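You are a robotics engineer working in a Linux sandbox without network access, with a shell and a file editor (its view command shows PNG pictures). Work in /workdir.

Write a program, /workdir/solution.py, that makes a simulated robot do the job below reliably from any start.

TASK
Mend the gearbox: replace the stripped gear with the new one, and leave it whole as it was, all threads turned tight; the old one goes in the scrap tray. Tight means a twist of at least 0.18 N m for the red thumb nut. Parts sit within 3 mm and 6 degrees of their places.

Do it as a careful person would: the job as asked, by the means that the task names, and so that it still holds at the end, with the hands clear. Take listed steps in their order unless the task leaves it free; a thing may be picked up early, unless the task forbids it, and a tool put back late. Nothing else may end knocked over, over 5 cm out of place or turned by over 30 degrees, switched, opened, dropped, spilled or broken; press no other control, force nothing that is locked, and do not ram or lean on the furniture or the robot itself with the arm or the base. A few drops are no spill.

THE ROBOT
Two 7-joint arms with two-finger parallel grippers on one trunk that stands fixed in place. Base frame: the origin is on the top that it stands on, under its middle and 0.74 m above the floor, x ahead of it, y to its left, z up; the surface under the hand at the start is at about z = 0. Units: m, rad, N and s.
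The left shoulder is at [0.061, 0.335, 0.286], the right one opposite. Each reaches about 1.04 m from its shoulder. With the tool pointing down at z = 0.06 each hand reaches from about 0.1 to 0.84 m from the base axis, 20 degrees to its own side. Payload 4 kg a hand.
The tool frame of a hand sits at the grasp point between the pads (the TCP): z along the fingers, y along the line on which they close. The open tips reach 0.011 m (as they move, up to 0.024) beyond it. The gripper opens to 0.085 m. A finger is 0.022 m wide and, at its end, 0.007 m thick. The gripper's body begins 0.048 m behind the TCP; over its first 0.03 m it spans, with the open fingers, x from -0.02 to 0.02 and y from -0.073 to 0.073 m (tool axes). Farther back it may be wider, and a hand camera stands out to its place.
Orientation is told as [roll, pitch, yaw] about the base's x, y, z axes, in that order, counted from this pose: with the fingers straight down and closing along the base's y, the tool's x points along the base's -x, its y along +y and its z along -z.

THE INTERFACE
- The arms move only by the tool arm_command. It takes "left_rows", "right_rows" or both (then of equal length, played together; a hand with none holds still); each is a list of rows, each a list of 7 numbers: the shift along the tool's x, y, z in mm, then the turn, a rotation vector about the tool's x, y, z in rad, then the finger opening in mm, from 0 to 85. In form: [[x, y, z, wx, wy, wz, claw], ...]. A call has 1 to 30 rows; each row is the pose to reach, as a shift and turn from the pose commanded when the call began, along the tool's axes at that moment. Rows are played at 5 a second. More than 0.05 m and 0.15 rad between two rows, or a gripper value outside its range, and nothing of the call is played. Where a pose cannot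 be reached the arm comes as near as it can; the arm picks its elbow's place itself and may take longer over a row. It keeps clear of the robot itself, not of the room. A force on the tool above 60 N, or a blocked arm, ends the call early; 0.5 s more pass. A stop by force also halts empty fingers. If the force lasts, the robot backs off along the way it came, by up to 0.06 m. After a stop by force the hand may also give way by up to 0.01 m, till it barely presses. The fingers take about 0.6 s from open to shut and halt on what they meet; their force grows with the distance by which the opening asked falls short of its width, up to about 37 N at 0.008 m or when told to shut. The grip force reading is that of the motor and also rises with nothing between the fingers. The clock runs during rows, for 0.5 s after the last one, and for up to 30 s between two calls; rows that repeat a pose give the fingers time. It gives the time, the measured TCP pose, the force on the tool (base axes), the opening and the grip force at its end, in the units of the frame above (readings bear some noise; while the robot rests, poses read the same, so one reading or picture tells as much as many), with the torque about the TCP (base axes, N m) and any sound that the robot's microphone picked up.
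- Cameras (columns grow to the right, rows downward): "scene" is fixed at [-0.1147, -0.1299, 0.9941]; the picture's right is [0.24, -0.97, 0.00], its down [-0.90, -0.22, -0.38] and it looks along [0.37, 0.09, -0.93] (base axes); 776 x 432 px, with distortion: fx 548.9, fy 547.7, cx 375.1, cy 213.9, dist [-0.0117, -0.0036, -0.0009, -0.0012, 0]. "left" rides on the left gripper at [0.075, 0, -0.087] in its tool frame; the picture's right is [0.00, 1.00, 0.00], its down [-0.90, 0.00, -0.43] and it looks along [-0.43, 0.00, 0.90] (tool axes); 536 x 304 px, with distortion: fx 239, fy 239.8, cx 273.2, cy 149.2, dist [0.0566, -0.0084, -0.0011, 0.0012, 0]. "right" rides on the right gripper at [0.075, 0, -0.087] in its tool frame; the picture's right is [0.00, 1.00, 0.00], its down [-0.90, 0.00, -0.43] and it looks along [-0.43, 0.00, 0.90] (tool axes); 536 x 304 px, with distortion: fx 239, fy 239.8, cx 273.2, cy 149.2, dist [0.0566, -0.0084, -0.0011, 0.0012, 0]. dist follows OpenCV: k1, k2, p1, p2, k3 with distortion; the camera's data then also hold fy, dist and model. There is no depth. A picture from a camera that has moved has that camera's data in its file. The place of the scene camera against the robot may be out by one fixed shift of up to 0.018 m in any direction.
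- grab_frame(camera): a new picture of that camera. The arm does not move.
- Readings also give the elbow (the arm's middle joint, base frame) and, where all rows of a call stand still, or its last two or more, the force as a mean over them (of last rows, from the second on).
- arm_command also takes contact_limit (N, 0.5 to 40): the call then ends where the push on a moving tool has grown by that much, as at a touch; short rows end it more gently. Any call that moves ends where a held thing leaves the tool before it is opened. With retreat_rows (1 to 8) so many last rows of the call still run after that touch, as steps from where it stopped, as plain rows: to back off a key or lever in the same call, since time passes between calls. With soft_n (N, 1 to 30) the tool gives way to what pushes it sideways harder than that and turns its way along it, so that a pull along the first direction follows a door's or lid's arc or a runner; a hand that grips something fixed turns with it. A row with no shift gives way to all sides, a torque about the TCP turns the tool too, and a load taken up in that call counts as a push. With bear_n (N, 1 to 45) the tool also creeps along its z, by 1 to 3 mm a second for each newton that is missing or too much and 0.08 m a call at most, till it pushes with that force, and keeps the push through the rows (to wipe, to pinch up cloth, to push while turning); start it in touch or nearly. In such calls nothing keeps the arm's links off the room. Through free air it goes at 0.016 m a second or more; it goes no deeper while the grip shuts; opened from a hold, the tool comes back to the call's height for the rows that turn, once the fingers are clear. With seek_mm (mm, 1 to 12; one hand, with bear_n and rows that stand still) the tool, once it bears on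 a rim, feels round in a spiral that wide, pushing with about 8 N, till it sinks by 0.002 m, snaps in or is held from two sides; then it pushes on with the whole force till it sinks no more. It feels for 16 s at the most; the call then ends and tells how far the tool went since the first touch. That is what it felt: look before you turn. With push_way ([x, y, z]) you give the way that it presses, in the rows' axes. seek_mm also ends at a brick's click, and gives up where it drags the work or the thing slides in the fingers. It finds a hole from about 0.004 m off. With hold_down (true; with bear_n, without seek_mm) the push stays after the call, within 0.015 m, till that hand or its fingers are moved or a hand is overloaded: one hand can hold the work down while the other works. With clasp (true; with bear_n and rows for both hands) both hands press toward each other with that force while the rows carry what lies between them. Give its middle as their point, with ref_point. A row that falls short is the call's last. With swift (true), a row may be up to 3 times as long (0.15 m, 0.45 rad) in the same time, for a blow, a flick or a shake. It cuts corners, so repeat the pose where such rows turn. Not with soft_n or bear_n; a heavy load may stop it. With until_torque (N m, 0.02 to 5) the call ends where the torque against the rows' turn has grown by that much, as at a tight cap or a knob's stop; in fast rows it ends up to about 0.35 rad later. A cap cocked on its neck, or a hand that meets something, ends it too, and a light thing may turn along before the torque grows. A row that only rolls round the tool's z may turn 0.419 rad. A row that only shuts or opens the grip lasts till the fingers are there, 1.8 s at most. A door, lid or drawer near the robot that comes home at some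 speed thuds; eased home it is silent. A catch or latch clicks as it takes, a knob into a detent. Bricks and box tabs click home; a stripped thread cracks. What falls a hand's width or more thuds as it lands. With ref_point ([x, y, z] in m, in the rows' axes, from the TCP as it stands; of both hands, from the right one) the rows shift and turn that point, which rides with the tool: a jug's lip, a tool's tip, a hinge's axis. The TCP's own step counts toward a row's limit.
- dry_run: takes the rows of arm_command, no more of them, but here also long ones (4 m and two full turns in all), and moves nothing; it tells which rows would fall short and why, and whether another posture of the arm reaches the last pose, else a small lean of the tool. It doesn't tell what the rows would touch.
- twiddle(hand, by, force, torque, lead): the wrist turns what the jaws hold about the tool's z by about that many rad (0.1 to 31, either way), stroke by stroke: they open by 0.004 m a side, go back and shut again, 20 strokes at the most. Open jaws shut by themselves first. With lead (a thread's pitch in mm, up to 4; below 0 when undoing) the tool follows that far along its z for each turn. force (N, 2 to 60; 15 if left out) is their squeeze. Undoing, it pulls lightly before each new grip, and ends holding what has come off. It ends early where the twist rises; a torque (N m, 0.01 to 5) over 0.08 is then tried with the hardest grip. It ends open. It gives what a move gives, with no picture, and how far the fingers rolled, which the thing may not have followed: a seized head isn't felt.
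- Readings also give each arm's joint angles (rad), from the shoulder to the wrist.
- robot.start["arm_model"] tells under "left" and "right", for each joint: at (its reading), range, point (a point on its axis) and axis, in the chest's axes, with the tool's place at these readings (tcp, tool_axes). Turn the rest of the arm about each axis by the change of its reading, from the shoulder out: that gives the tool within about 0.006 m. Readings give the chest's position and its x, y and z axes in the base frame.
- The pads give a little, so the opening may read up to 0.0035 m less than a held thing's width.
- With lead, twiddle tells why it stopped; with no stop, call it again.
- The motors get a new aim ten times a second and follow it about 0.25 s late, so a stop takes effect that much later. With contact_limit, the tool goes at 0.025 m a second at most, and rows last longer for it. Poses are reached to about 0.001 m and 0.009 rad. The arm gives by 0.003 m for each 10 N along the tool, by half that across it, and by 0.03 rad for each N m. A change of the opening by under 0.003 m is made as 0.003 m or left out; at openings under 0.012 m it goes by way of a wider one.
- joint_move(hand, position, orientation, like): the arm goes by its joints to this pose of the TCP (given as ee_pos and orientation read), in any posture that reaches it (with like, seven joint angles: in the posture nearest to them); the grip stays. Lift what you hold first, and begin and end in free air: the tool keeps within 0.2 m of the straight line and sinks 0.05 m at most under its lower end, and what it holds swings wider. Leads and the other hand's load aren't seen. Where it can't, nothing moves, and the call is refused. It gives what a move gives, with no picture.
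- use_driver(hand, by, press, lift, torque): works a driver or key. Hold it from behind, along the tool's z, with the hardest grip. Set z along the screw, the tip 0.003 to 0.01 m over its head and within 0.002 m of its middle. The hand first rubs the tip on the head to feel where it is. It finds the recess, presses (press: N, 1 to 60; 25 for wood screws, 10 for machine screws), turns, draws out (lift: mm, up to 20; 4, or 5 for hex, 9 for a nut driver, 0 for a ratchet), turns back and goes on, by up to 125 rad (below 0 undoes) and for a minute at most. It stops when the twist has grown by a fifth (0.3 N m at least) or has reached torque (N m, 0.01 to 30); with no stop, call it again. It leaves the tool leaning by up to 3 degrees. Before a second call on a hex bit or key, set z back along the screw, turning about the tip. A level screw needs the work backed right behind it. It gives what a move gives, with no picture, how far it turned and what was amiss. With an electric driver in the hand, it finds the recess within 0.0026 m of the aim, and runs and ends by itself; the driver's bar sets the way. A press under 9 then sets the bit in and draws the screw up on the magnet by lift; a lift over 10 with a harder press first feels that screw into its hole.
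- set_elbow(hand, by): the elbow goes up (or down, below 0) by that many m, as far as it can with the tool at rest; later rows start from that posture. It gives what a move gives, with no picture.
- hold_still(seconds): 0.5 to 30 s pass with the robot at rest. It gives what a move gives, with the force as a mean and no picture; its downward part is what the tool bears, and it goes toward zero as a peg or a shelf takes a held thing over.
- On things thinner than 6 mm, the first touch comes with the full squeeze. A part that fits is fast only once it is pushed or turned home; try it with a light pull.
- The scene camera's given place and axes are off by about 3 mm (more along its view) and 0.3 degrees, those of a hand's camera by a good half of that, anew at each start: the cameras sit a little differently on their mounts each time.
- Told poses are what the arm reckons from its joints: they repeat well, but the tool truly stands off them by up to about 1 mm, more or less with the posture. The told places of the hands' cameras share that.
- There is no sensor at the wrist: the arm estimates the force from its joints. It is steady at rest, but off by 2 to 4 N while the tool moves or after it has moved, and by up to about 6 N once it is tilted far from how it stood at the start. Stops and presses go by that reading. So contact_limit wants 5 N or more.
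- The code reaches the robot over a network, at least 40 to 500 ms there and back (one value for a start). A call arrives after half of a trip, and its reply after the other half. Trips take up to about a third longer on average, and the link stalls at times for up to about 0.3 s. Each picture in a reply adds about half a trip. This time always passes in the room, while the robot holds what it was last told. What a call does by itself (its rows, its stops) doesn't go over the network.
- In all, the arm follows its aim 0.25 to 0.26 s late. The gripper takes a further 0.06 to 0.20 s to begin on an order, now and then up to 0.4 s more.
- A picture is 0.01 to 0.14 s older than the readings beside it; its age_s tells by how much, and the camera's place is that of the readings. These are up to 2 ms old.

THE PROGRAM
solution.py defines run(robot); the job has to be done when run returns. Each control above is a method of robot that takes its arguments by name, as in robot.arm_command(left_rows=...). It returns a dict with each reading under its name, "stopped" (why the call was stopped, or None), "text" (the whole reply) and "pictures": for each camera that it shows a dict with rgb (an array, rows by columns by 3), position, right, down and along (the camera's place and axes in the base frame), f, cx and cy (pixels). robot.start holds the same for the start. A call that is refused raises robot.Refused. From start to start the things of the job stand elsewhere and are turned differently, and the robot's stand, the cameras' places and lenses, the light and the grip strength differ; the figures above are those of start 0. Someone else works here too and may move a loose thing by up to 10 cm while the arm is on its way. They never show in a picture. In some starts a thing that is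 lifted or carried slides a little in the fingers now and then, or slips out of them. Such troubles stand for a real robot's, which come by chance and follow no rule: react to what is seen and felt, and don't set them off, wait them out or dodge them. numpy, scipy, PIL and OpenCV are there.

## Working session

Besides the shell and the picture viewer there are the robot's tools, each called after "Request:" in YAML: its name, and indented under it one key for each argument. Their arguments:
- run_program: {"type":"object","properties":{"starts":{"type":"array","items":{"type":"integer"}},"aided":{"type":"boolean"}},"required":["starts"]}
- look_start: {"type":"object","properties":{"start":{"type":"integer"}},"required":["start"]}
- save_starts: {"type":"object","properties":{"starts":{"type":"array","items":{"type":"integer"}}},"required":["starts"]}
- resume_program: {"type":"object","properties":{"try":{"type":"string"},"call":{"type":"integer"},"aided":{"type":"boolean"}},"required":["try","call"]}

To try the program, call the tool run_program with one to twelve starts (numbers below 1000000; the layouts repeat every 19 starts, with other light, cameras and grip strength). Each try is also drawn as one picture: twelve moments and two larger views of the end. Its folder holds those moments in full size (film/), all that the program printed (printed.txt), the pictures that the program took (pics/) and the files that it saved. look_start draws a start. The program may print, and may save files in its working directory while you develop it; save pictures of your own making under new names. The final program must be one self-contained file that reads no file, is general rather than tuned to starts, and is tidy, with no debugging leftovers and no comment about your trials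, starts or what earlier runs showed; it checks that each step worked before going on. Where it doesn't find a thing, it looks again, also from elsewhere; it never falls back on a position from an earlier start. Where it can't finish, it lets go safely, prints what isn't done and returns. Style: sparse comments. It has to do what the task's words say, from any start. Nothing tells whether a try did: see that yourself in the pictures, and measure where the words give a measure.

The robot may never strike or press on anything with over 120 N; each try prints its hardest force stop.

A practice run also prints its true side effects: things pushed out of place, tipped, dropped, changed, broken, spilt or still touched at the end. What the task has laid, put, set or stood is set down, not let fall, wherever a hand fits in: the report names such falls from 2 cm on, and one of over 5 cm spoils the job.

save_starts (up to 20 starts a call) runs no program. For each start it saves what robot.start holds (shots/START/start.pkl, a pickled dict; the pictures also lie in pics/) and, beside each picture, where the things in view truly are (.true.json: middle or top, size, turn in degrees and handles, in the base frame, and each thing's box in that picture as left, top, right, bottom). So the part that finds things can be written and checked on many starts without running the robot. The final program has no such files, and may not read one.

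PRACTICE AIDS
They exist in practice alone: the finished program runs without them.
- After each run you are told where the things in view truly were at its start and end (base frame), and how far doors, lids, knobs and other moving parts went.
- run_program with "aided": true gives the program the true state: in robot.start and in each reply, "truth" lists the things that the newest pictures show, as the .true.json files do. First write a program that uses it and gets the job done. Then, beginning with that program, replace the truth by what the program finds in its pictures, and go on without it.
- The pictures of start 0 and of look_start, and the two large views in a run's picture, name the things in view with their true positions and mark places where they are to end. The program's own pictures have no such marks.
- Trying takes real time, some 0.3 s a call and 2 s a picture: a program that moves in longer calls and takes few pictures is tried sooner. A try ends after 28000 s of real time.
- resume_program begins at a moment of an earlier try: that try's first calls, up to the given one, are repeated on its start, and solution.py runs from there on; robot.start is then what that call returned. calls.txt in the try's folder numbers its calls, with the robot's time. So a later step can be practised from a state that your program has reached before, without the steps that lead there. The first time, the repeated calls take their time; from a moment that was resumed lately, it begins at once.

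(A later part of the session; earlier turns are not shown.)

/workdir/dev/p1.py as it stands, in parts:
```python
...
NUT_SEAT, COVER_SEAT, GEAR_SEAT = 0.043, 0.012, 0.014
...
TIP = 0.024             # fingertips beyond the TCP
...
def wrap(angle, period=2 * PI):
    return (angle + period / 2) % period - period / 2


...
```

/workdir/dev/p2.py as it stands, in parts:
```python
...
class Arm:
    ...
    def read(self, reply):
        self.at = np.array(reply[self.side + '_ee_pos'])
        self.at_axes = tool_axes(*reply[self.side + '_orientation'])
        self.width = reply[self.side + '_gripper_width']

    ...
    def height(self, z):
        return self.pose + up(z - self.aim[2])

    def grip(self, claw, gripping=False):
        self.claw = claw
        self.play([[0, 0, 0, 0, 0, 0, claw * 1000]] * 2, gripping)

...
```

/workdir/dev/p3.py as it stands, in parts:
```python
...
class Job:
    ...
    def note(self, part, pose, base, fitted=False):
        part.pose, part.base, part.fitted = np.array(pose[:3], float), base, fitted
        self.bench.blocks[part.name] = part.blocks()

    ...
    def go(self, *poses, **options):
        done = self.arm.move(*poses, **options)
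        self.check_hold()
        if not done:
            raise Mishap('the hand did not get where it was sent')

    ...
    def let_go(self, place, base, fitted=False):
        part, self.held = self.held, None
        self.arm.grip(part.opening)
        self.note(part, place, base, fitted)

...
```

```bash
cd /workdir/dev && cat p3.py; cat wrap.py; cat mk.sh
```

```text
# ---------------------------------------------------------------- the job

class Part:
    """A loose part: its looks, its size, how it is gripped and where it stands."""

    def __init__(self, name, shape, sure, size, width, opening, grip_height, held_shape=None):
        self.name, self.shape, self.held_shape, self.sure = name, shape, held_shape or shape, sure
        self.length, self.breadth, self.height = size
        self.width, self.opening, self.grip_height = width, opening, grip_height
        self.round = self.length == self.breadth
        self.pose, self.base, self.fitted = np.zeros(3), 0.0, False

    def underside(self, grow=0.0):
        if self.round:
            return np.concatenate([circle(self.length / 2 + grow, 0, count=12)[0], circle(self.length / 5, 0, count=4)[0]])
        return slab(-self.length / 2 - grow, self.length / 2 + grow, self.breadth / 2 + grow, 0)

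    def blocks(self):
        top = self.base + self.height
        return [post(self.pose, self.length / 2, top) if self.round else block(self.pose, self.length, self.breadth, top)]

    def offset(self, tilt=0.0, along=0.0):
        """The middle of its underside as seen from the TCP, in the hand's level axes."""
        tip = self.grip_height - TIP + 0.011 * abs(math.sin(tilt))
        return np.array([along - TIP * math.sin(tilt), 0, -tip - TIP * math.cos(tilt)])


def hand_poses(places, base, offset, tilt):
    """Hand poses that put a part, held at offset, at the places (x, y, hand's yaw)."""
    places = np.atleast_2d(places)
    xy = placed(-offset[None], places)[:, 0, :2]
    return np.column_stack([xy, places[:, 2], np.full(len(xy), base - offset[2]), np.full(len(xy), tilt)])


class Job:
    SURVEY = [(0.2, 0.07, PI / 2), (0.2, -0.07, PI / 2), (0.2, -0.23, PI / 2)]
    SECOND_SURVEY = [(0.24, -0.2, 2.9), (0.24, 0.05, 2.9), (0.32, 0.14, 1.6), (0.26, 0.05, 0.3), (0.26, -0.2, 0.0)]

    def __init__(self, robot):
        self.robot, self.arm, self.bench = robot, Arm(robot, 'left'), Bench()
        self.mount, self.tint = np.zeros(6), None
        self.held, self.hold = None, np.zeros(3)
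        self.nuts = [Part(name, nut_shape, 0.45, (0.026, 0.026, NUT_HEIGHT), 0.0256, 0.038, 0.0278)
                     for name in ('first nut', 'second nut')]
        self.cover = Part('cover', cover_shape, 0.45, (0.158, 0.055, COVER_HEIGHT), 0.0547, 0.07, 0.0305)
        gear = (0.036, 0.036, GEAR_HEIGHT), 0.015, 0.028, 0.0355, bore_shape
        self.new_gear = Part('new gear', gear_shape, 0.95, *gear)
        self.old_gear = Part('stripped gear', old_gear_shape, 0.7, *gear)

    # ---- looking

    def look(self):
        return View(self.robot.grab_frame(camera='left')['pictures']['left'], self.mount, self.tint)

    def survey(self, places):
        self.arm.claw = 0.085 if self.held is None else self.arm.claw
        self.go(self.arm.height(0.33))
        views = []
        for place in places:
            self.arm.move(np.array([*place, 0.33, 0]))
            views.append(self.look())
        return views

    def note(self, part, pose, base, fitted=False):
        part.pose, part.base, part.fitted = np.array(pose[:3], float), base, fitted
        self.bench.blocks[part.name] = part.blocks()

    def note_tray(self, pose):
        self.tray = pose
        self.bench.blocks['tray'] = [block(pose, 0.11, 0.09, 0.023)]

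    def open_table(self, part):
        """A test for places where the part could be standing, clear of all else."""
        def test(poses):
            return self.bench.floor(poses, np.zeros((1, 3)), 0.008, (part.name, 'kept free')) <= 0
        return test

    def find_things(self):
        self.arm.move(self.arm.height(max(self.arm.aim[2], 0.33)))
        Arm(self.robot, 'right').swing(0.22, -0.7, 1.6, 0.4)
        self.arm.swing(0.2, 0.06, PI / 2, 0.38)
        pictures = []
        for places in (self.SURVEY, self.SECOND_SURVEY):
            pictures += [view.picture for view in self.survey(places)]
            missing = self.read_survey(pictures)
            if not missing:
                return
        raise Trouble(f'the {missing} is not to be seen')

    def read_survey(self, pictures):
        """Finds the things of the job in the pictures; gives the name of one that is missing."""
        views = [View(picture) for picture in pictures]
        self.box, score = fit(views, box_shape(), [0.2, -0.05, PI / 2], (0.15, 0.22), PI / 2, 0.009, 0.001)
        if score < 0.35:
            return 'gearbox'
        self.tint = table_tint(views, rectangle(0.23, 0.115, 0), self.box)
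        self.views = views = [View(picture, tint=self.tint) for picture in pictures]
        self.bench.blocks['gearbox'] = [block(self.box, 0.196, 0.08, 0.06)]
        foot, score = fit(views, leaflet_shape(), [0.35, -0.05, 0], (0.2, 0.3), 0.6, 0.018, 0.002)
        if score > 0.45:
            self.bench.blocks['leaflet'] = [
                block(foot, LEAFLET_DEPTH - k * LEAFLET_LEAN + 0.004, LEAFLET_WIDTH + 0.012,
                      (k + 0.04) * LEAFLET_HEIGHT + 0.004, (LEAFLET_DEPTH + k * LEAFLET_LEAN - 0.004) / 2)
                for k in np.arange(0, 1, 0.04)]
        tray, score = fit(views, tray_shape(), [0.18, -0.05, 0], (0.26, 0.38), PI / 2, 0.015, 0.002)
        if score < 0.4:
            return 'scrap tray'
        self.note_tray(tray)
        gear, score = fit(views, gear_shape(0), [0.2, -0.03, 0], (0.25, 0.35), 0, 0.003, 0.001,
                          self.open_table(self.new_gear))
        if score < self.new_gear.sure:
            return 'new gear'
        self.note(self.new_gear, gear, 0.0)
        return None

    def measure_gearbox(self):
        """Sights both nuts from close by, which also tells how the camera sits on the hand."""
        places = placed(np.array([[STUD, 0, 0], [-STUD, 0, 0]]), self.box)[0, :, :2]
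        yaw = self.box[2] + PI * round((self.arm.easy_yaw(self.box) - 0.5 - self.box[2]) / PI)
        places = places[np.argsort(-places @ heading(yaw))]
        easy = self.arm.easy_yaw(places[0])
        self.arm.claw, sightings = 0.05, []
        for xy, turn, z, seen in [(self.box, yaw, 0.17, (0, 1)), (places[1], yaw, 0.1, (1,)), (self.box, yaw, 0.1, (1,)),
                                  *[(places[0], easy + turn, 0.1, (0,)) for turn in (1.5, 0, -1.5)]]:
            self.travel(np.array([*xy[:2], turn, z, 0]))
            view = self.look()
            for k in seen:
                pose, score = fit([view], nut_shape(NUT_SEAT), [*places[k], 0], 0.012)
                if score > self.nuts[k].sure:
                    sightings.append((view.picture, k, pose[:2]))
        if len(sightings) < 5:
            raise Trouble('the nuts are not to be seen on the gearbox')
        self.mount, self.studs = calibrate(sightings, places)
        along = self.studs[0] - self.studs[1]
        self.box = np.array([*self.studs.mean(axis=0), yaw + wrap(math.atan2(along[1], along[0]) - yaw)])
        self.bench.blocks['gearbox'] = [block(self.box, 0.196, 0.08, 0.005), block(self.box, 0.16, 0.06, 0.013)]
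        self.bench.blocks['studs'] = [post(stud, 0.008, 0.054) for stud in self.studs]
        self.bench.blocks['gears'] = [block(self.box, 0.102, 0.046, 0.037)]
        self.note(self.cover, self.box, COVER_SEAT, fitted=True)
        for nut, stud in zip(self.nuts, self.studs):
            self.note(nut, [*stud, 0], NUT_SEAT, fitted=True)

    def sight(self, part):
        """Looks for the part about where it was last known to be."""
        pose, score = fit([self.look()], part.shape(part.base), part.pose, 0.02, 0 if part.round else 0.3, 0.002,
                          allowed=self.open_table(part) if part.base == 0 else None)
        if score > part.sure:
            self.note(part, pose, part.base)
        return score > part.sure

    def search(self, part):
        """Looks for a part that is not where it was, from ever farther away."""
        for places in (self.SURVEY, self.SECOND_SURVEY):
            views = self.survey(places)
            pose, score = fit(views, part.shape(0), [0.2, -0.03, part.pose[2]], (0.25, 0.35),
                              0 if part.round else PI / 2, 0.003 if part.round else 0.006, 0.001, self.open_table(part))
            if score > 0.7 * part.sure:
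                return self.note(part, pose, 0.0)
        raise Trouble(f'the {part.name} is not to be seen')

    # ---- handling

    def body(self, opening, tilt):
        hand = hand_body(opening, tilt)
        return hand if self.held is None else np.concatenate([hand, self.held.underside() + self.hold])

    def check_hold(self):
        if self.held and self.arm.width < self.held.width - 0.004:
            raise Mishap(f'the {self.held.name} slipped out')

    def go(self, *poses, **options):
        done = self.arm.move(*poses, **options)
        self.check_hold()
        if not done:
            raise Mishap('the hand did not get where it was sent')

    def way_to(self, goal):
        opening = max(self.arm.claw, self.arm.width)
        body = np.concatenate([self.body(opening, tilt) for tilt in {self.arm.tilt, goal[4]}])
        return self.bench.route(self.arm, goal, body, ('kept free',))

    def travel(self, goal):
        path = self.way_to(goal)
        if path[0, 3] - self.arm.aim[2] > 0.002:
            self.go(path[0], step=0.01 if self.held else 0.03)
        self.go(*path)
        if path[-1, 3] - goal[3] > 0.001:
            self.go(goal, step=0.02)

    def best(self, poses, cost, what):
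        """The cheapest of the hand poses that the arm can get to."""
        tried = []
        for i in np.argsort(cost):
            if len(tried) > 25 or not np.isfinite(cost[i]):
                break
            if all(np.linalg.norm((poses[i] - pose) * [15, 15, 1, 0, 3]) > 0.25 for pose in tried):
                if self.arm.can_follow([*self.way_to(poses[i]), poses[i]]):
                    return i
                tried.append(poses[i])
        raise Trouble(f'there is no room to {what}')

    def choose_grip(self, part, yaw=None):
        """A hand pose for gripping the part where it stands, and the part's offset in that grip."""
        easy = self.arm.easy_yaw(part.pose)
        ignore = (part.name, 'kept free', *(('gears', 'studs') if part.fitted else ()))
        if not part.round:
            yaws, slides = part.pose[2] + np.array([-2 * PI, 0, 2 * PI]), (0, 0.006, 0.012, 0.018)
        elif part.fitted:
            yaws, slides = self.box[2] + np.arange(-0.6, 0.61, 0.1), (0,)
        else:
            yaws, slides = easy + np.arange(-2.6, 2.61, 0.13), (0,)
        poses, offsets, cost = [], [], []
        for tilt in (0,) if part.fitted else (0, -0.13, 0.13, -0.26, 0.26, -0.39, 0.39, -0.52, 0.52):
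            for slide in slides:
                offset = part.offset(tilt, slide)
                some = hand_poses(grid(part.pose[:1], part.pose[1:2], yaws), part.base, offset, tilt)
                room = self.bench.room(some, hand_body(part.opening, tilt), ignore)
                price = (0.15 * abs(some[:, 2] - (easy if yaw is None else yaw)) + 10 * slide - 60 * room
                         + (room == 0) * 5 + (tilt != 0) * 0.7 + abs(tilt))
                poses.append(some)
                offsets += [offset] * len(some)
                cost.append(np.where(self.arm.reaches(some), price, np.inf))
        poses = np.concatenate(poses)
        i = self.best(poses, np.concatenate(cost), f'grip the {part.name}')
        return poses[i], offsets[i]

    def pick(self, part, yaw=None):
        arm = self.arm
        for _ in range(6):
            arm.claw = part.opening
            pose, offset = self.choose_grip(part, yaw)
            self.travel(pose + up(0.045))
            if not part.fitted:
                expected = part.pose
                if not self.sight(part):
                    self.search(part)
                    continue
                if np.linalg.norm((part.pose - expected) * [1, 1, 0.07]) > 0.008:
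                    continue
                turn = pose[2] if part.round else pose[2] + wrap(part.pose[2] - pose[2])
                pose = hand_poses([*part.pose[:2], turn], part.base, offset, pose[4])[0]
            self.go(pose + up(0.018))
            if arm.lower(pose[3], limit=10) < 0.003:
                arm.grip(0, gripping=part.fitted)
                if abs(arm.width - part.width) < 0.0025:
                    self.held, self.hold = part, offset
                    del self.bench.blocks[part.name]
                    return
                arm.grip(part.opening)
            self.go(pose + up(0.03))
        raise Trouble(f'the {part.name} cannot be gripped')

    def pick_upright(self, part, yaw=None):
        """Grips the part with the fingers straight down, moving it first if there is no room for that."""
        self.pick(part, yaw)
        for _ in range(2):
            if self.arm.tilt:
                self.put_aside(part)
                self.pick(part, yaw)
        if self.arm.tilt:
            raise Trouble(f'the {part.name} cannot be gripped from above')

    def bare(self, points, places):
        """Whether the table was seen to be empty under the points at each place."""
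        seen = np.nan_to_num([view.sample('table', placed(points, places)) for view in self.views]).max(axis=0)
        return (seen > 0.4).mean(axis=1) > 0.95

    def free_place(self, part, offset, tilt):
        """A place (x, y, hand's yaw) on the table for the part, with room for the hand to take it again."""
        places = grid(np.arange(0.1, 0.43, 0.015), np.arange(-0.34, 0.27, 0.015), np.arange(0, 4.3, PI / 12))
        strain = abs(places[:, 2] - self.arm.easy_yaw(places))
        upright = hand_poses(places, 0, part.offset(), 0)
        keep = (strain < 1.2) & self.arm.reaches(upright) & self.arm.reaches(hand_poses(places, 0, offset, tilt))
        keep &= np.linalg.norm(places[:, :2] - self.arm.shoulder, axis=1) > 0.27
        keep &= self.bench.floor(places, part.underside(), 0.012) <= 0
        places, strain = places[keep], strain[keep]
        poses = hand_poses(places, 0, offset, tilt)
        room = np.minimum(self.bench.room(poses, hand_body(part.opening, tilt)),
                          self.bench.room(upright[keep], hand_body(part.opening)))
        cost = (np.linalg.norm(places[:, :2] - self.box[:2], axis=1) + 0.03 * strain - 20 * room
                + 0.3 * ~self.bare(part.underside(0.005), places))
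        return places[self.best(poses, np.where(room > 0.004, cost, np.inf), f'put the {part.name} down')]

    def let_go(self, place, base, fitted=False):
        part, self.held = self.held, None
        self.arm.grip(part.opening)
        self.note(part, place, base, fitted)

    def put_down(self, place, base):
        pose = hand_poses(place, base, self.hold, self.arm.tilt)[0]
        self.travel(pose + up(0.012))
        left = self.arm.lower(pose[3], past=0.006, limit=6)
        self.check_hold()
        if left > 0.007:
            raise Mishap(f'something is in the way of the {self.held.name}')
        self.let_go(place, base)

    def put_aside(self, part, place=None):
        self.put_down(self.free_place(part, self.hold, self.arm.tilt) if place is None else place, 0.0)

    def hold_over(self, place, base, gap):
        """Brings the held part to gap over its seat, by how it is seen to lie in the fingers; gives the seated pose."""
        part, arm = self.held, self.arm
        self.travel(hand_poses(place, base + gap + 0.006, self.hold, 0)[0])
        hand = np.array([*arm.at[:2], math.atan2(-arm.at_axes[1, 0], -arm.at_axes[0, 0])])
        guess = [*placed(self.hold[None], hand)[0, 0, :2], hand[2]]
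        pose, score = fit([self.look()], part.held_shape(arm.at[2] + self.hold[2]), guess, 0.007, 0, 0.001)
        if score > 0.25:
            self.hold = np.array([(pose - hand)[:2] @ heading(hand[2]), 0, self.hold[2]])
        seated = hand_poses(place, base, self.hold, 0)[0]
        self.go(seated + up(gap))
        return seated

    def slide_on(self, seated, slack):
        """Lowers the held part over its pin or studs till within slack of the seated height."""
        arm = self.arm
        if arm.lower(seated[3], past=0.003) > slack:
            self.check_hold()
            arm.press(8, seek_mm=3)
        self.check_hold()
        if arm.at[2] - seated[3] > slack:
            raise Mishap(f'the {self.held.name} does not go on')

    def insist(self, part, step):
        """Runs a step, and after a mishap gets hold of the part afresh and runs it again."""
        for _ in range(6):
            try:
                return step()
            except Mishap as mishap:
                print(f'{mishap}; trying again')
                self.recover(part)
        raise Trouble(f'the {part.name} keeps going wrong')

    def recover(self, part):
        if self.held and self.arm.width > part.width - 0.004:
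            self.go(self.arm.pose + up(0.02), step=0.005)
            self.put_aside(part)
        elif self.held:
            self.held = None
            self.search(part)

    # ---- the threads

    def stroke_start(self, stud, z, turn):
        return np.array([*stud, self.arm.easy_yaw(stud) - 0.2 + turn, z, 0])

    def unscrew(self, nut, stud):
        arm, z = self.arm, NUT_SEAT + nut.grip_height
        arm.claw = nut.opening
        self.travel(self.stroke_start(stud, z + 0.022, -1.5))
        if arm.lower(z, limit=10) > 0.003:
            raise Mishap('the fingers do not get round the nut')
        for stroke in range(1, 30):
            arm.grip(0, gripping=True)
            if abs(arm.width - nut.width) > 0.003:
                raise Trouble(f'the {nut.name} is not where it was seen')
            arm.roll(-3.0, lead=PITCH, gripping=True)
            if stroke > 8 and arm.comes_up():
                self.held, self.hold = nut, nut.offset()
                del self.bench.blocks[nut.name]
                return
            arm.claw = nut.opening
            arm.roll(3.0)
            self.go(self.stroke_start(stud, z + PITCH * min(stroke * 3.0 / (2 * PI), THREAD_TURNS), -1.5))
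        raise Trouble(f'the {nut.name} does not come off')

    def start_nut(self, nut, stud):
        arm, mouth = self.arm, NUT_SEAT + THREAD_TURNS * PITCH
        start = self.stroke_start(stud, 0, 1.0)
        self.pick_upright(nut)
        self.slide_on(self.hold_over(start[:3], mouth, 0.008), 0.0018)
        yaw = arm.yaw
        arm.press(5)
        arm.roll(2.4, rate=0.2 if abs(self.hold[0]) < 0.0001 else 0.14, about=(-self.hold[0], 0), bear_n=4)
        if arm.comes_up():
            raise Mishap(f'the {nut.name} does not take the thread')
        turned = yaw - arm.yaw
        self.let_go([*stud, 0], mouth, fitted=True)
        return turned

    def tighten(self, nut, stud, turned):
        arm, stops = self.arm, 0
        while stops < 2:
            turns = turned / (2 * PI)
            if turns > THREAD_TURNS + 3:
                break
            z = NUT_SEAT + nut.grip_height + PITCH * max(THREAD_TURNS - turns, 0)
            start = self.stroke_start(stud, z, 1.5)
            arm.claw = nut.opening
            arm.roll(arm.yaw - start[2])
            self.go(start)
            running = turns < THREAD_TURNS - 1
            arm.grip(nut.width - 0.005 if running else 0, gripping=True)
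            if abs(arm.width - nut.width) > 0.003:
                raise Trouble(f'the {nut.name} has left its stud')
            ran = arm.roll(3.0 if running else 2.8, 0.4 if running else 0.1, PITCH, gripping=True, until_torque=0.3)
            step = start[2] - arm.yaw
            turned += step
            stops = 0 if ran else stops + 1 if step < 1.2 else 1
        arm.grip(nut.opening)
        self.note(nut, [*stud, 0], NUT_SEAT, fitted=True)
        if turned < (THREAD_TURNS - 0.7) * 2 * PI:
            raise Trouble(f'the {nut.name} binds before it is down')

    # ---- the steps

    def take_nuts_off(self):
        self.cover_place = self.free_place(self.cover, self.cover.offset(0, 0.009), 0)
        self.bench.blocks['kept free'] = [block(self.cover_place, 0.16, 0.09, 0.031)]
        for nut, stud in zip(self.nuts, self.studs):
            def step():
                self.unscrew(nut, stud) if nut.fitted else self.pick(nut)
                self.go(self.arm.pose + up(0.008), step=0.004)
                self.put_aside(nut)
            self.insist(nut, step)
        del self.bench.blocks['kept free']

    def take_cover_off(self):
        def step():
            self.pick(self.cover)
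            self.go(self.arm.pose + up(0.03), step=0.004)
            self.put_aside(self.cover)
        self.insist(self.cover, step)

    def find_pin(self):
        self.arm.claw = self.old_gear.opening
        self.travel(np.array([*(self.box[:2] + 0.02 * heading(self.box[2])), self.box[2], 0.1, 0]))
        sides = np.array([[*(self.box[:2] + s * IDLER * heading(self.box[2])), 0] for s in (1, -1)])
        scores = likeness(self.look(), self.old_gear.shape(GEAR_SEAT)[:2], sides, 0.002)
        if scores.max() < 0.25:
            raise Trouble('the stripped gear is not to be seen')
        self.pin = sides[np.argmax(scores), :2]
        self.note(self.old_gear, [*self.pin, 0], GEAR_SEAT, fitted=True)

    def sight_tray(self):
        pose, score = fit([self.look()], tray_shape(), self.tray, 0.12, PI / 2, 0.012, 0.001)
        if score > 0.5:
            self.note_tray(pose)
        return score > 0.5

    def tray_place(self):
        spots = placed(grid([-0.02, -0.01, 0, 0.01, 0.02], [-0.012, 0, 0.012], [0]), self.tray)[0, :, :2]
        easy = self.arm.easy_yaw(self.tray)
        places = np.array([[*spot, easy + turn] for spot in spots for turn in np.arange(-2.3, 2.31, 0.23)])
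        poses = hand_poses(places, TRAY_FLOOR, self.hold, self.arm.tilt)
        room = self.bench.room(poses, hand_body(self.old_gear.opening, self.arm.tilt), ('tray',))
        cost = 10 * np.linalg.norm(places[:, :2] - self.tray[:2], axis=1) + 0.1 * abs(places[:, 2] - easy) - 60 * room
        cost = np.where(self.arm.reaches(poses), cost + 5 * (room == 0), np.inf)
        return places[self.best(poses, cost, 'reach the tray')]

    def scrap_old_gear(self):
        gear = self.old_gear

        def step():
            self.pick(gear, self.box[2])
            self.go(self.arm.pose + up(0.028), step=0.004)
            for _ in range(4):
                place, expected = self.tray_place(), self.tray
                self.travel(hand_poses(place, 0.06, self.hold, self.arm.tilt)[0])
                if not self.sight_tray():
                    raise Trouble('the scrap tray is not to be seen')
                if np.linalg.norm(self.tray[:2] - expected[:2]) < 0.008:
                    break
            self.go(hand_poses(place, TRAY_FLOOR + 0.012, self.hold, self.arm.tilt)[0], step=0.02)
            left = self.arm.lower(TRAY_FLOOR - self.hold[2], past=0.006, limit=6)
            self.check_hold()
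            if left > 0.007:
                raise Mishap('something is in the way in the tray')
            self.let_go(place, TRAY_FLOOR)
        self.find_pin()
        self.insist(gear, step)

    def fit_new_gear(self):
        gear, arm = self.new_gear, self.arm

        def step():
            self.pick_upright(gear)
            yaws = self.box[2] + np.arange(-0.6, 0.61, 0.05)
            poses = hand_poses(grid(self.pin[:1], self.pin[1:], yaws), GEAR_SEAT, self.hold, 0)
            room = self.bench.room(poses, hand_body(gear.opening), ('gears', 'studs'))
            room = np.convolve(room, np.ones(5) / 5, 'same')
            yaw = yaws[np.argmax(room - 0.002 * abs(yaws - self.box[2]))]
            seated = self.hold_over([*self.pin, yaw], GEAR_SEAT, 0.026)
            self.slide_on(seated, 0.011)
            for turn in (0.08, -0.16, 0.22, -0.28, 0.28, -0.28, 0.28, -0.28):
                if arm.at[2] - seated[3] < 0.0015:
                    break
                arm.roll(turn, 0.025, about=(-self.hold[0], 0), bear_n=5)
            else:
                raise Mishap('the teeth do not mesh')
            self.let_go([*self.pin, 0], GEAR_SEAT, fitted=True)
        self.insist(gear, step)

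    def put_cover_on(self):
        def step():
            self.pick_upright(self.cover)
            self.slide_on(self.hold_over(self.box, COVER_SEAT, 0.044), 0.002)
            self.let_go(self.box, COVER_SEAT, fitted=True)
        self.insist(self.cover, step)

    def put_nuts_on(self):
        for nut, stud in zip(self.nuts, self.studs):
            self.tighten(nut, stud, self.insist(nut, lambda: self.start_nut(nut, stud)))

    def stand_back(self):
        """Sets down whatever is held, and raises the hand clear."""
        if self.held and self.arm.width > self.held.width - 0.004:
            try:
                self.put_aside(self.held)
            except (Mishap, Trouble):
                self.arm.lower(-self.hold[2], past=0.006)
        self.held = None
        self.arm.grip(min(max(self.arm.width + 0.012, self.arm.claw), 0.085))
        self.arm.move(self.arm.height(max(self.arm.aim[2], 0.33)))
        self.arm.move(np.array([0.24, 0.06, 2.0, 0.35, 0]))


def run(robot):
    job = Job(robot)
    steps = [('finding the parts', job.find_things), ('measuring the gearbox', job.measure_gearbox),
             ('taking the nuts off', job.take_nuts_off), ('taking the cover off', job.take_cover_off),
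             ('putting the stripped gear in the tray', job.scrap_old_gear), ('fitting the new gear', job.fit_new_gear),
             ('putting the cover on', job.put_cover_on), ('tightening the nuts', job.put_nuts_on)]
    try:
        while steps:
            steps[0][1]()
            steps.pop(0)
        print('The gearbox is mended.')
    except (Mishap, Trouble, robot.Refused) as error:
        print(f'Stopped: {error}. Not done: {", ".join(name for name, _ in steps)}.')
    job.stand_back()


# ---- development logging only
import time as _time, pickle as _pickle
np.set_printoptions(suppress=True, precision=4, linewidth=220)
_LOG = open('log.txt', 'w')
_S = {'t': 0, 'truth': [], 'n': 0, 'elbow': -1, 'reply': None}
def _log(*a):
    print('[%d %.0f]' % (_S['n'], _S['t']), *a, file=_LOG, flush=True)
def _truth(*keys):
    return [(t['name'][:7], t['centre'], t.get('yaw'), t.get('tilt')) for t in _S['truth'] if 'centre' in t and any(k in t['name'] for k in keys)]
class _Robot:
    def __init__(s, r): s._r = r; s.start = r.start; s.Refused = r.Refused
    def __getattr__(s, name):
        f = getattr(s._r, name)
        def g(**kw):
            _S['n'] += 1
            try: d = f(**kw)
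            except s.Refused as e:
                _log('REFUSED', name, e); raise
            if 'time_s' in d: _S['t'] = d['time_s']
            if name == 'grab_frame': _S['truth'] = d.get('truth', [])
            if name == 'dry_run' and 'every row' not in d['text']: _log('dry:', d['text'][:200].replace('\n', ' | '))
            if 'left_elbow' in d: _S['elbow'] = max(_S['elbow'], d['left_elbow'][1]); _S['reply'] = d
            if name == 'arm_command':
                ex = ' | '.join(l for l in d['text'].split('\n') if not l.startswith(('right_', 'chest', 'left_', 'time_s', 'truth', 'head')))
                opts = {k: v for k, v in kw.items() if not k.endswith('rows')}
                if ex or opts: _log('  cmd', opts, d['left_ee_pos'], d['left_orientation'][2], 'f', d['left_contact_force'], 'tz', d['left_ft_torque'][2], 'w', d['left_gripper_width'], ex[:130])
            return d
        return g
def _wrap(cls, name, show=None):
    f = getattr(cls, name)
    def g(self, *a, **k):
        t = _time.process_time()
        r = f(self, *a, **k)
        _log(name, *[getattr(x, 'name', x) for x in a if not callable(x) and np.size(x) < 8], '->', r if np.size(r) < 8 else '', show(self) if show else '', 'cpu %.1f' % (_time.process_time() - t))
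        return r
    setattr(cls, name, g)
_fit = fit
def fit(views, shape, guess, span, *a, **k):
    p, s = _fit(views, shape, guess, span, *a, **k)
    near = [(n, np.round((p[:2] - c[:2]) * 1000, 1).tolist(), c[2], y, tl) for n, c, y, tl in _truth('gear', 'nut', 'tray') if np.linalg.norm(p[:2] - c[:2]) < 0.009]
    _log('  fit', shape[0][0], 'z %.4f' % shape[0][2][0, 2], p, 'score %.2f' % s, 'moved', np.round((p - guess)[:2] * 1000, 1), near)
    return p, s
for _n in ('free_place', 'tray_place', 'put_down', 'search', 'unscrew', 'start_nut', 'slide_on', 'recover', 'find_pin'):
    _wrap(Job, _n)
_wrap(Job, 'measure_gearbox', lambda j: (j.mount * 1000, j.studs.ravel(), j.box))
_wrap(Job, 'pick', lambda j: (j.arm.pose, j.arm.width))
_wrap(Job, 'hold_over', lambda j: j.hold)
def _after(j):
    if 'truth' in j.robot.start: j.look(); return _truth('nut', 'new', 'cover', 'stripped')
_wrap(Job, 'tighten', _after)
_wrap(Job, 'let_go', _after)
_wrap(Arm, 'comes_up')
_way = Job.travel
def _travel(self, goal):
    _S['top'] = 0; _way(self, goal); _log('travel', goal, 'top %.3f' % _S['top'], 'elbow', _S['reply']['left_elbow'])
Job.travel = _travel
_go = Job.go
def _go2(self, *poses, **k):
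    _S['top'] = max([_S.get('top', 0)] + [p[3] for p in poses]); _go(self, *poses, **k)
Job.go = _go2
_run = run
def run(robot):
    _run(_Robot(robot))
    print('elbow y max', _S['elbow'], 'cpu %.0f' % _time.process_time())
#!/bin/bash
cd /workdir
cat dev/p1.py dev/p2.py dev/p3.py > dev/prog.py
if [ "$1" = final ]; then cp dev/prog.py solution.py; else cat dev/prog.py dev/wrap.py $1 > solution.py; fi
python3 -m py_compile solution.py && wc -l dev/prog.py
```

```bash
cd /workdir && ls runs | tail -5; grep -v "cmd {}" runs/018_start0/log.txt | sed 's/left joints allow.*//' | grep -v "gripping" | cut -c1-230 | head -90
```

```text
017_start33
017_start34
017_start35
017_start36
018_start0
[12 25]   fit red z 0.0580 [ 0.191  -0.047   1.5708] score 0.59 moved [-9.  3.] [('gearbox', [1.0, -2.0], 0.028, -90.0, 0)]
[12 25]   fit table z 0.0000 [ 0.318  -0.134  -0.2605] score 0.99 moved [-32. -84.] []
[12 25]   fit yellow z 0.0220 [ 0.1883 -0.2217 -1.7166] score 1.00 moved [   8.3 -171.7] [('scrap t', [0.3, -1.7], 0.011, -98.0, 0)]
[12 25]   fit pale z 0.0070 [0.111 0.122 0.   ] score 1.34 moved [-89. 152.] [('new gea', [-1.0, -2.0], 0.01, -161.0, 0)]
[13 38] travel [ 0.191  -0.047   1.5708  0.17    0.    ] top 0.330 elbow [0.1749, 0.201, 0.6698]
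[14 38]   fit red z 0.0580 [0.1889 0.0203 0.    ] score 0.67 moved [-2.1 -0.7] [('red thu', [-1.1, -2.7], 0.05, -90.0, 0)]
[14 38]   fit red z 0.0580 [ 0.1893 -0.1136  0.    ] score 2.31 moved [-1.7  1.4] [('red thu', [-0.7, -0.6], 0.05, -90.0, 0)]
[15 41] travel [ 0.191  -0.115   1.5708  0.1     0.    ] top 0.170 elbow [0.2001, 0.1172, 0.62]
[16 41]   fit red z 0.0580 [ 0.1891 -0.1149  0.    ] score 0.65 moved [-1.9  0.1] [('red thu', [-0.9, -1.9], 0.05, -90.0, 0)]
[17 43] travel [ 0.191  -0.047   1.5708  0.1     0.    ] top 0.100 elbow [0.1951, 0.16, 0.646]
[18 43]   fit red z 0.0580 [ 0.1896 -0.1135  0.    ] score 1.58 moved [-1.4  1.5] [('red thu', [-0.4, -0.5], 0.05, -90.0, 0)]
[19 48] travel [0.191 0.021 3.466 0.1   0.   ] top 0.100 elbow [0.121, 0.1771, 0.6732]
[20 48]   fit red z 0.0580 [0.1917 0.022  0.    ] score 0.99 moved [0.7 1. ] [('red thu', [1.7, -1.0], 0.05, -90.0, 0)]
[21 52] travel [0.191 0.021 1.966 0.1   0.   ] top 0.100 elbow [0.1698, 0.1961, 0.669]
[22 52]   fit red z 0.0580 [0.19   0.0204 0.    ] score 0.69 moved [-1.  -0.6] [('red thu', [0.0, -2.6], 0.05, -90.0, 0)]
[23 56] travel [0.191 0.021 0.466 0.1   0.   ] top 0.100 elbow [0.2329, 0.2169, 0.652]
[24 56]   fit red z 0.0580 [0.1877 0.0226 0.    ] score 0.70 moved [-3.3  1.6] [('red thu', [-2.3, -0.4], 0.05, -90.0, 0)]
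[24 56] measure_gearbox -> None (array([-0.7183,  1.2555, -2.1556,  0.8001,  1.123 , -1.6768]), array([ 0.1899,  0.0225,  0.1902, -0.1131]), array([ 0.19  , -0.0453,  1.5729])) cpu 2.0
[25 56] free_place cover [ 0.009   0.     -0.0305] 0 -> [0.28   0.065  1.8326]  cpu 0.5
[26 58] travel [0.1899 0.0225 0.2647 0.0928 0.    ] top 0.100 elbow [0.2449, 0.214, 0.6459]
[27 61]   cmd {'contact_limit': 10} [0.1898, 0.0226, 0.0707] 0.265 f [1.8, -0.2, 0.8] tz -0.02 w 0.0384 
[63 136] comes_up -> False  cpu 0.0
[69 147] comes_up -> False  cpu 0.0
[75 158] comes_up -> False  cpu 0.0
[81 169] comes_up -> False  cpu 0.0
[86 179] comes_up -> True  cpu 0.0
[86 179] unscrew first nut [0.1899 0.0225] -> None  cpu 0.3
[88 180] free_place first nut [ 0.      0.     -0.0278] 0.0 -> [ 0.1    -0.085   1.5708]  cpu 0.5
[89 186] travel [ 0.1    -0.085   1.5708  0.0398  0.    ] top 0.090 elbow [0.073, 0.0741, 0.619]
[90 188]   cmd {'contact_limit': 6} [0.1002, -0.0851, 0.0275] 1.574 f [2.6, 0.5, 0.6] tz -0.01 w 0.0256 
[92 189] let_go [ 0.1    -0.085   1.5708] 0.0 -> None [('new gea', [0.112, 0.124, 0.01], -161.0, 0), ('gearbox', [0.19, -0.045, 0.028], -90.0, 0), ('red thu', [0.1, -0.085, 0.008], -111.0, 0), ('red thu', [0.19, -0.113, 0.05], -90
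[92 189] put_down [ 0.1    -0.085   1.5708] 0.0 -> None  cpu 0.4
[95 198] travel [ 0.1902 -0.1131  0.1535  0.0928  0.    ] top 0.093 elbow [0.1811, 0.1111, 0.624]
[96 200]   cmd {'contact_limit': 10} [0.1907, -0.1134, 0.071] 0.15 f [1.3, 1.0, 1.1] tz -0.13 w 0.0384 
[132 276] comes_up -> False  cpu 0.0
[138 287] comes_up -> False  cpu 0.0
[144 298] comes_up -> False  cpu 0.0
[150 309] comes_up -> False  cpu 0.0
[155 319] comes_up -> True  cpu 0.0
[155 319] unscrew second nut [ 0.1902 -0.1131] -> None  cpu 0.9
[157 320] free_place second nut [ 0.      0.     -0.0278] 0.0 -> [ 0.1    -0.13    1.5708]  cpu 0.5
[159 328] travel [ 0.1    -0.13    1.5708  0.0398  0.    ] top 0.090 elbow [0.0581, 0.0519, 0.6009]
[160 330]   cmd {'contact_limit': 6} [0.1, -0.1298, 0.0282] 1.573 f [1.2, 0.2, 1.3] tz 0.06 w 0.0256 
[162 331] let_go [ 0.1    -0.13    1.5708] 0.0 -> None [('new gea', [0.112, 0.124, 0.01], -161.0, 0), ('gearbox', [0.19, -0.045, 0.028], -90.0, 0), ('red thu', [0.1, -0.085, 0.008], -111.0, 0), ('red thu', [0.1, -0.13, 0.008], -11
[162 331] put_down [ 0.1    -0.13    1.5708] 0.0 -> None  cpu 0.3
[165 338] travel [ 0.19   -0.0453  1.5729  0.0875  0.    ] top 0.087 elbow [0.1109, 0.1251, 0.6501]
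[167 341]   cmd {'contact_limit': 10} [0.1903, -0.0456, 0.0422] 1.571 f [1.3, 0.2, 1.8] tz 0.0 w 0.0704 
[168 342] pick cover -> None (array([ 0.1901, -0.0454,  1.572 ,  0.0424,  0.    ]), 0.0547) cpu 1.3
[170 345] free_place cover [ 0.      0.     -0.0305] 0.0 -> [0.28   0.05   1.8326]  cpu 0.6
[172 351] travel [0.28   0.05   1.8326 0.0425 0.    ] top 0.093 elbow [0.1809, 0.1341, 0.6381]
[173 353]   cmd {'contact_limit': 6} [0.2801, 0.0502, 0.0304] 1.834 f [0.9, 0.9, 3.0] tz -0.03 w 0.0547 
[175 354] let_go [0.28   0.05   1.8326] 0.0 -> None [('new gea', [0.112, 0.124, 0.01], -161.0, 0), ('gearbox', [0.28, 0.051, 0.016], -75.0, 0), ('red thu', [0.1, -0.085, 0.008], -111.0, 0), ('red thu', [0.1, -0.13, 0.008], -111.0,
[175 354] put_down [0.28   0.05   1.8326] 0.0 -> None  cpu 0.4
```

View /workdir/start0/pics/000_scene.png

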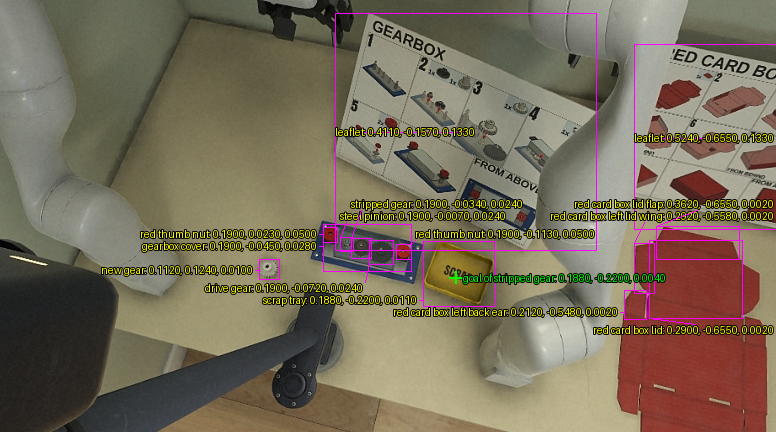

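```bash
cd /workdir && python3 - <<'E'
import re
p='dev/p3.py'; s=open(p).read()
s=s.replace('''        self.arm.grip(part.opening)
        self.note(part, place, base, fitted)

    def put_down''','''        self.arm.grip(part.opening)
        self.note(part, place, base, fitted)
        self.go(self.arm.height(base + part.height + TIP + 0.012), step=0.01)

    def put_down''')
s=s.replace('''        turned = yaw - arm.yaw
        self.let_go([*stud, 0], mouth, fitted=True)
        return turned
''','''        self.held = None
        arm.grip(nut.opening)
        return yaw - arm.yaw
''')
s=s.replace('''        arm.grip(nut.opening)
        self.note(nut, [*stud, 0], NUT_SEAT, fitted=True)
        if turned <''','''        self.held = nut
        self.let_go([*stud, 0], NUT_SEAT, fitted=True)
        if turned <''')
open(p,'w').write(s)
p='dev/wrap.py'; s=open(p).read()
s=s.replace("'truth', 'head')))","'truth', 'head', 'left joints', 'right joints')))")
open(p,'w').write(s)
E
dev/mk.sh
```

```text
1050 dev/prog.py
```

Request:
run_program:
  starts: [0]
  aided: true

```text
start 0: the program ran to its end; ended at 774 s after 400 calls; force stops 0; side effects: none; picture: runs/019_start0/film.png
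truly, at the start (base frame, m): steel pinion middle [0.19, -0.007, 0.024], turned -77.0 degrees; drive gear middle [0.19, -0.072, 0.024], turned -84.0 degrees; new gear middle [0.112, 0.124, 0.01], turned -161.0 degrees; gearbox cover middle [0.19, -0.045, 0.028], turned -90.0 degrees; red thumb nut middle [0.19, 0.023, 0.05], turned -90.0 degrees; red thumb nut middle [0.19, -0.113, 0.05], turned -90.0 degrees; stripped gear middle [0.19, -0.034, 0.024], turned -90.0 degrees; scrap tray top [0.188, -0.22, 0.004], turned -98.0 degrees; leaflet middle [0.411, -0.157, 0.133], turned -105.0 degrees; leaflet middle [0.524, -0.655, 0.133], turned -90.0 degrees; red card box left lid wing middle [0.292, -0.558, 0.002], turned to 0.0 degrees (shut 90.0, open 0.0); red card box lid flap middle [0.362, -0.655, 0.002], turned to 0.0 degrees (shut 90.0, open 0.0); scrap tray middle [0.188, -0.22, 0.011], turned -98.0 degrees; red card box left back ear middle [0.212, -0.548, 0.002], turned to 0.0 degrees (shut 90.0, open 0.0); red card box lid middle [0.29, -0.655, 0.002], turned to -0.0 degrees (shut 90.0, open 0.0)
truly, at the end (base frame, m): steel pinion middle [0.19, -0.007, 0.024], turned -77.0 degrees; drive gear middle [0.19, -0.072, 0.024], turned -84.0 degrees; new gear middle [0.19, -0.035, 0.024], turned -170.0 degrees; gearbox cover middle [0.19, -0.046, 0.027], turned -90.0 degrees; red thumb nut middle [0.19, 0.023, 0.051], turned -46.0 degrees; red thumb nut middle [0.19, -0.113, 0.05], turned -73.0 degrees; stripped gear middle [0.177, -0.23, 0.014], turned -78.0 degrees; scrap tray top [0.188, -0.22, 0.004], turned -98.0 degrees; leaflet middle [0.411, -0.157, 0.133], turned -105.0 degrees; red card box back wall middle [0.213, -0.655, 0.002], turned to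 -0.0 degrees (shut 90.0, open 0.0); red card box right back ear middle [0.212, -0.762, 0.002], turned to 0.0 degrees (shut 90.0, open 0.0); red card box lid middle [0.29, -0.655, 0.002], turned to -0.0 degrees (shut 90.0, open 0.0); red card box right lid wing middle [0.292, -0.752, 0.002], turned to 0.0 degrees (shut 90.0, open 0.0); red card box middle [0.13, -0.655, 0.002], turned -90.0 degrees; red card box right side middle [0.13, -0.762, 0.002], turned to 0.0 degrees (shut 90.0, open 0.0); red card box lid flap middle [0.362, -0.655, 0.002], turned to 0.0 degrees (shut 90.0, open 0.0)
truly, parts that move: red card box left lid wing turns from 90 (shut) to 0 (open) degrees: 0 at the start, 0 to 0 on the way, 0 at the end; red card box lid flap turns from 90 (shut) to 0 (open) degrees: 0 at the start, 0 to 0 on the way, 0 at the end; red card box left back ear turns from 90 (shut) to 0 (open) degrees: 0 at the start, 0 to 0 on the way, 0 at the end; red card box lid turns from 90 (shut) to 0 (open) degrees: -0 at the start, -0 to -0 on the way, -0 at the end; red card box back wall turns from 90 (shut) to 0 (open) degrees: -0 at the start, -0 to -0 on the way, -0 at the end; red card box right back ear turns from 90 (shut) to 0 (open) degrees: 0 at the start, 0 to 0 on the way, 0 at the end; red card box right lid wing turns from 90 (shut) to 0 (open) degrees: 0 at the start, 0 to 0 on the way, 0 at the end; red card box right side turns from 90 (shut) to 0 (open) degrees: 0 at the start, 0 to 0 on the way, 0 at the end
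The gearbox is mended.
elbow y max 0.3414 cpu 24
```

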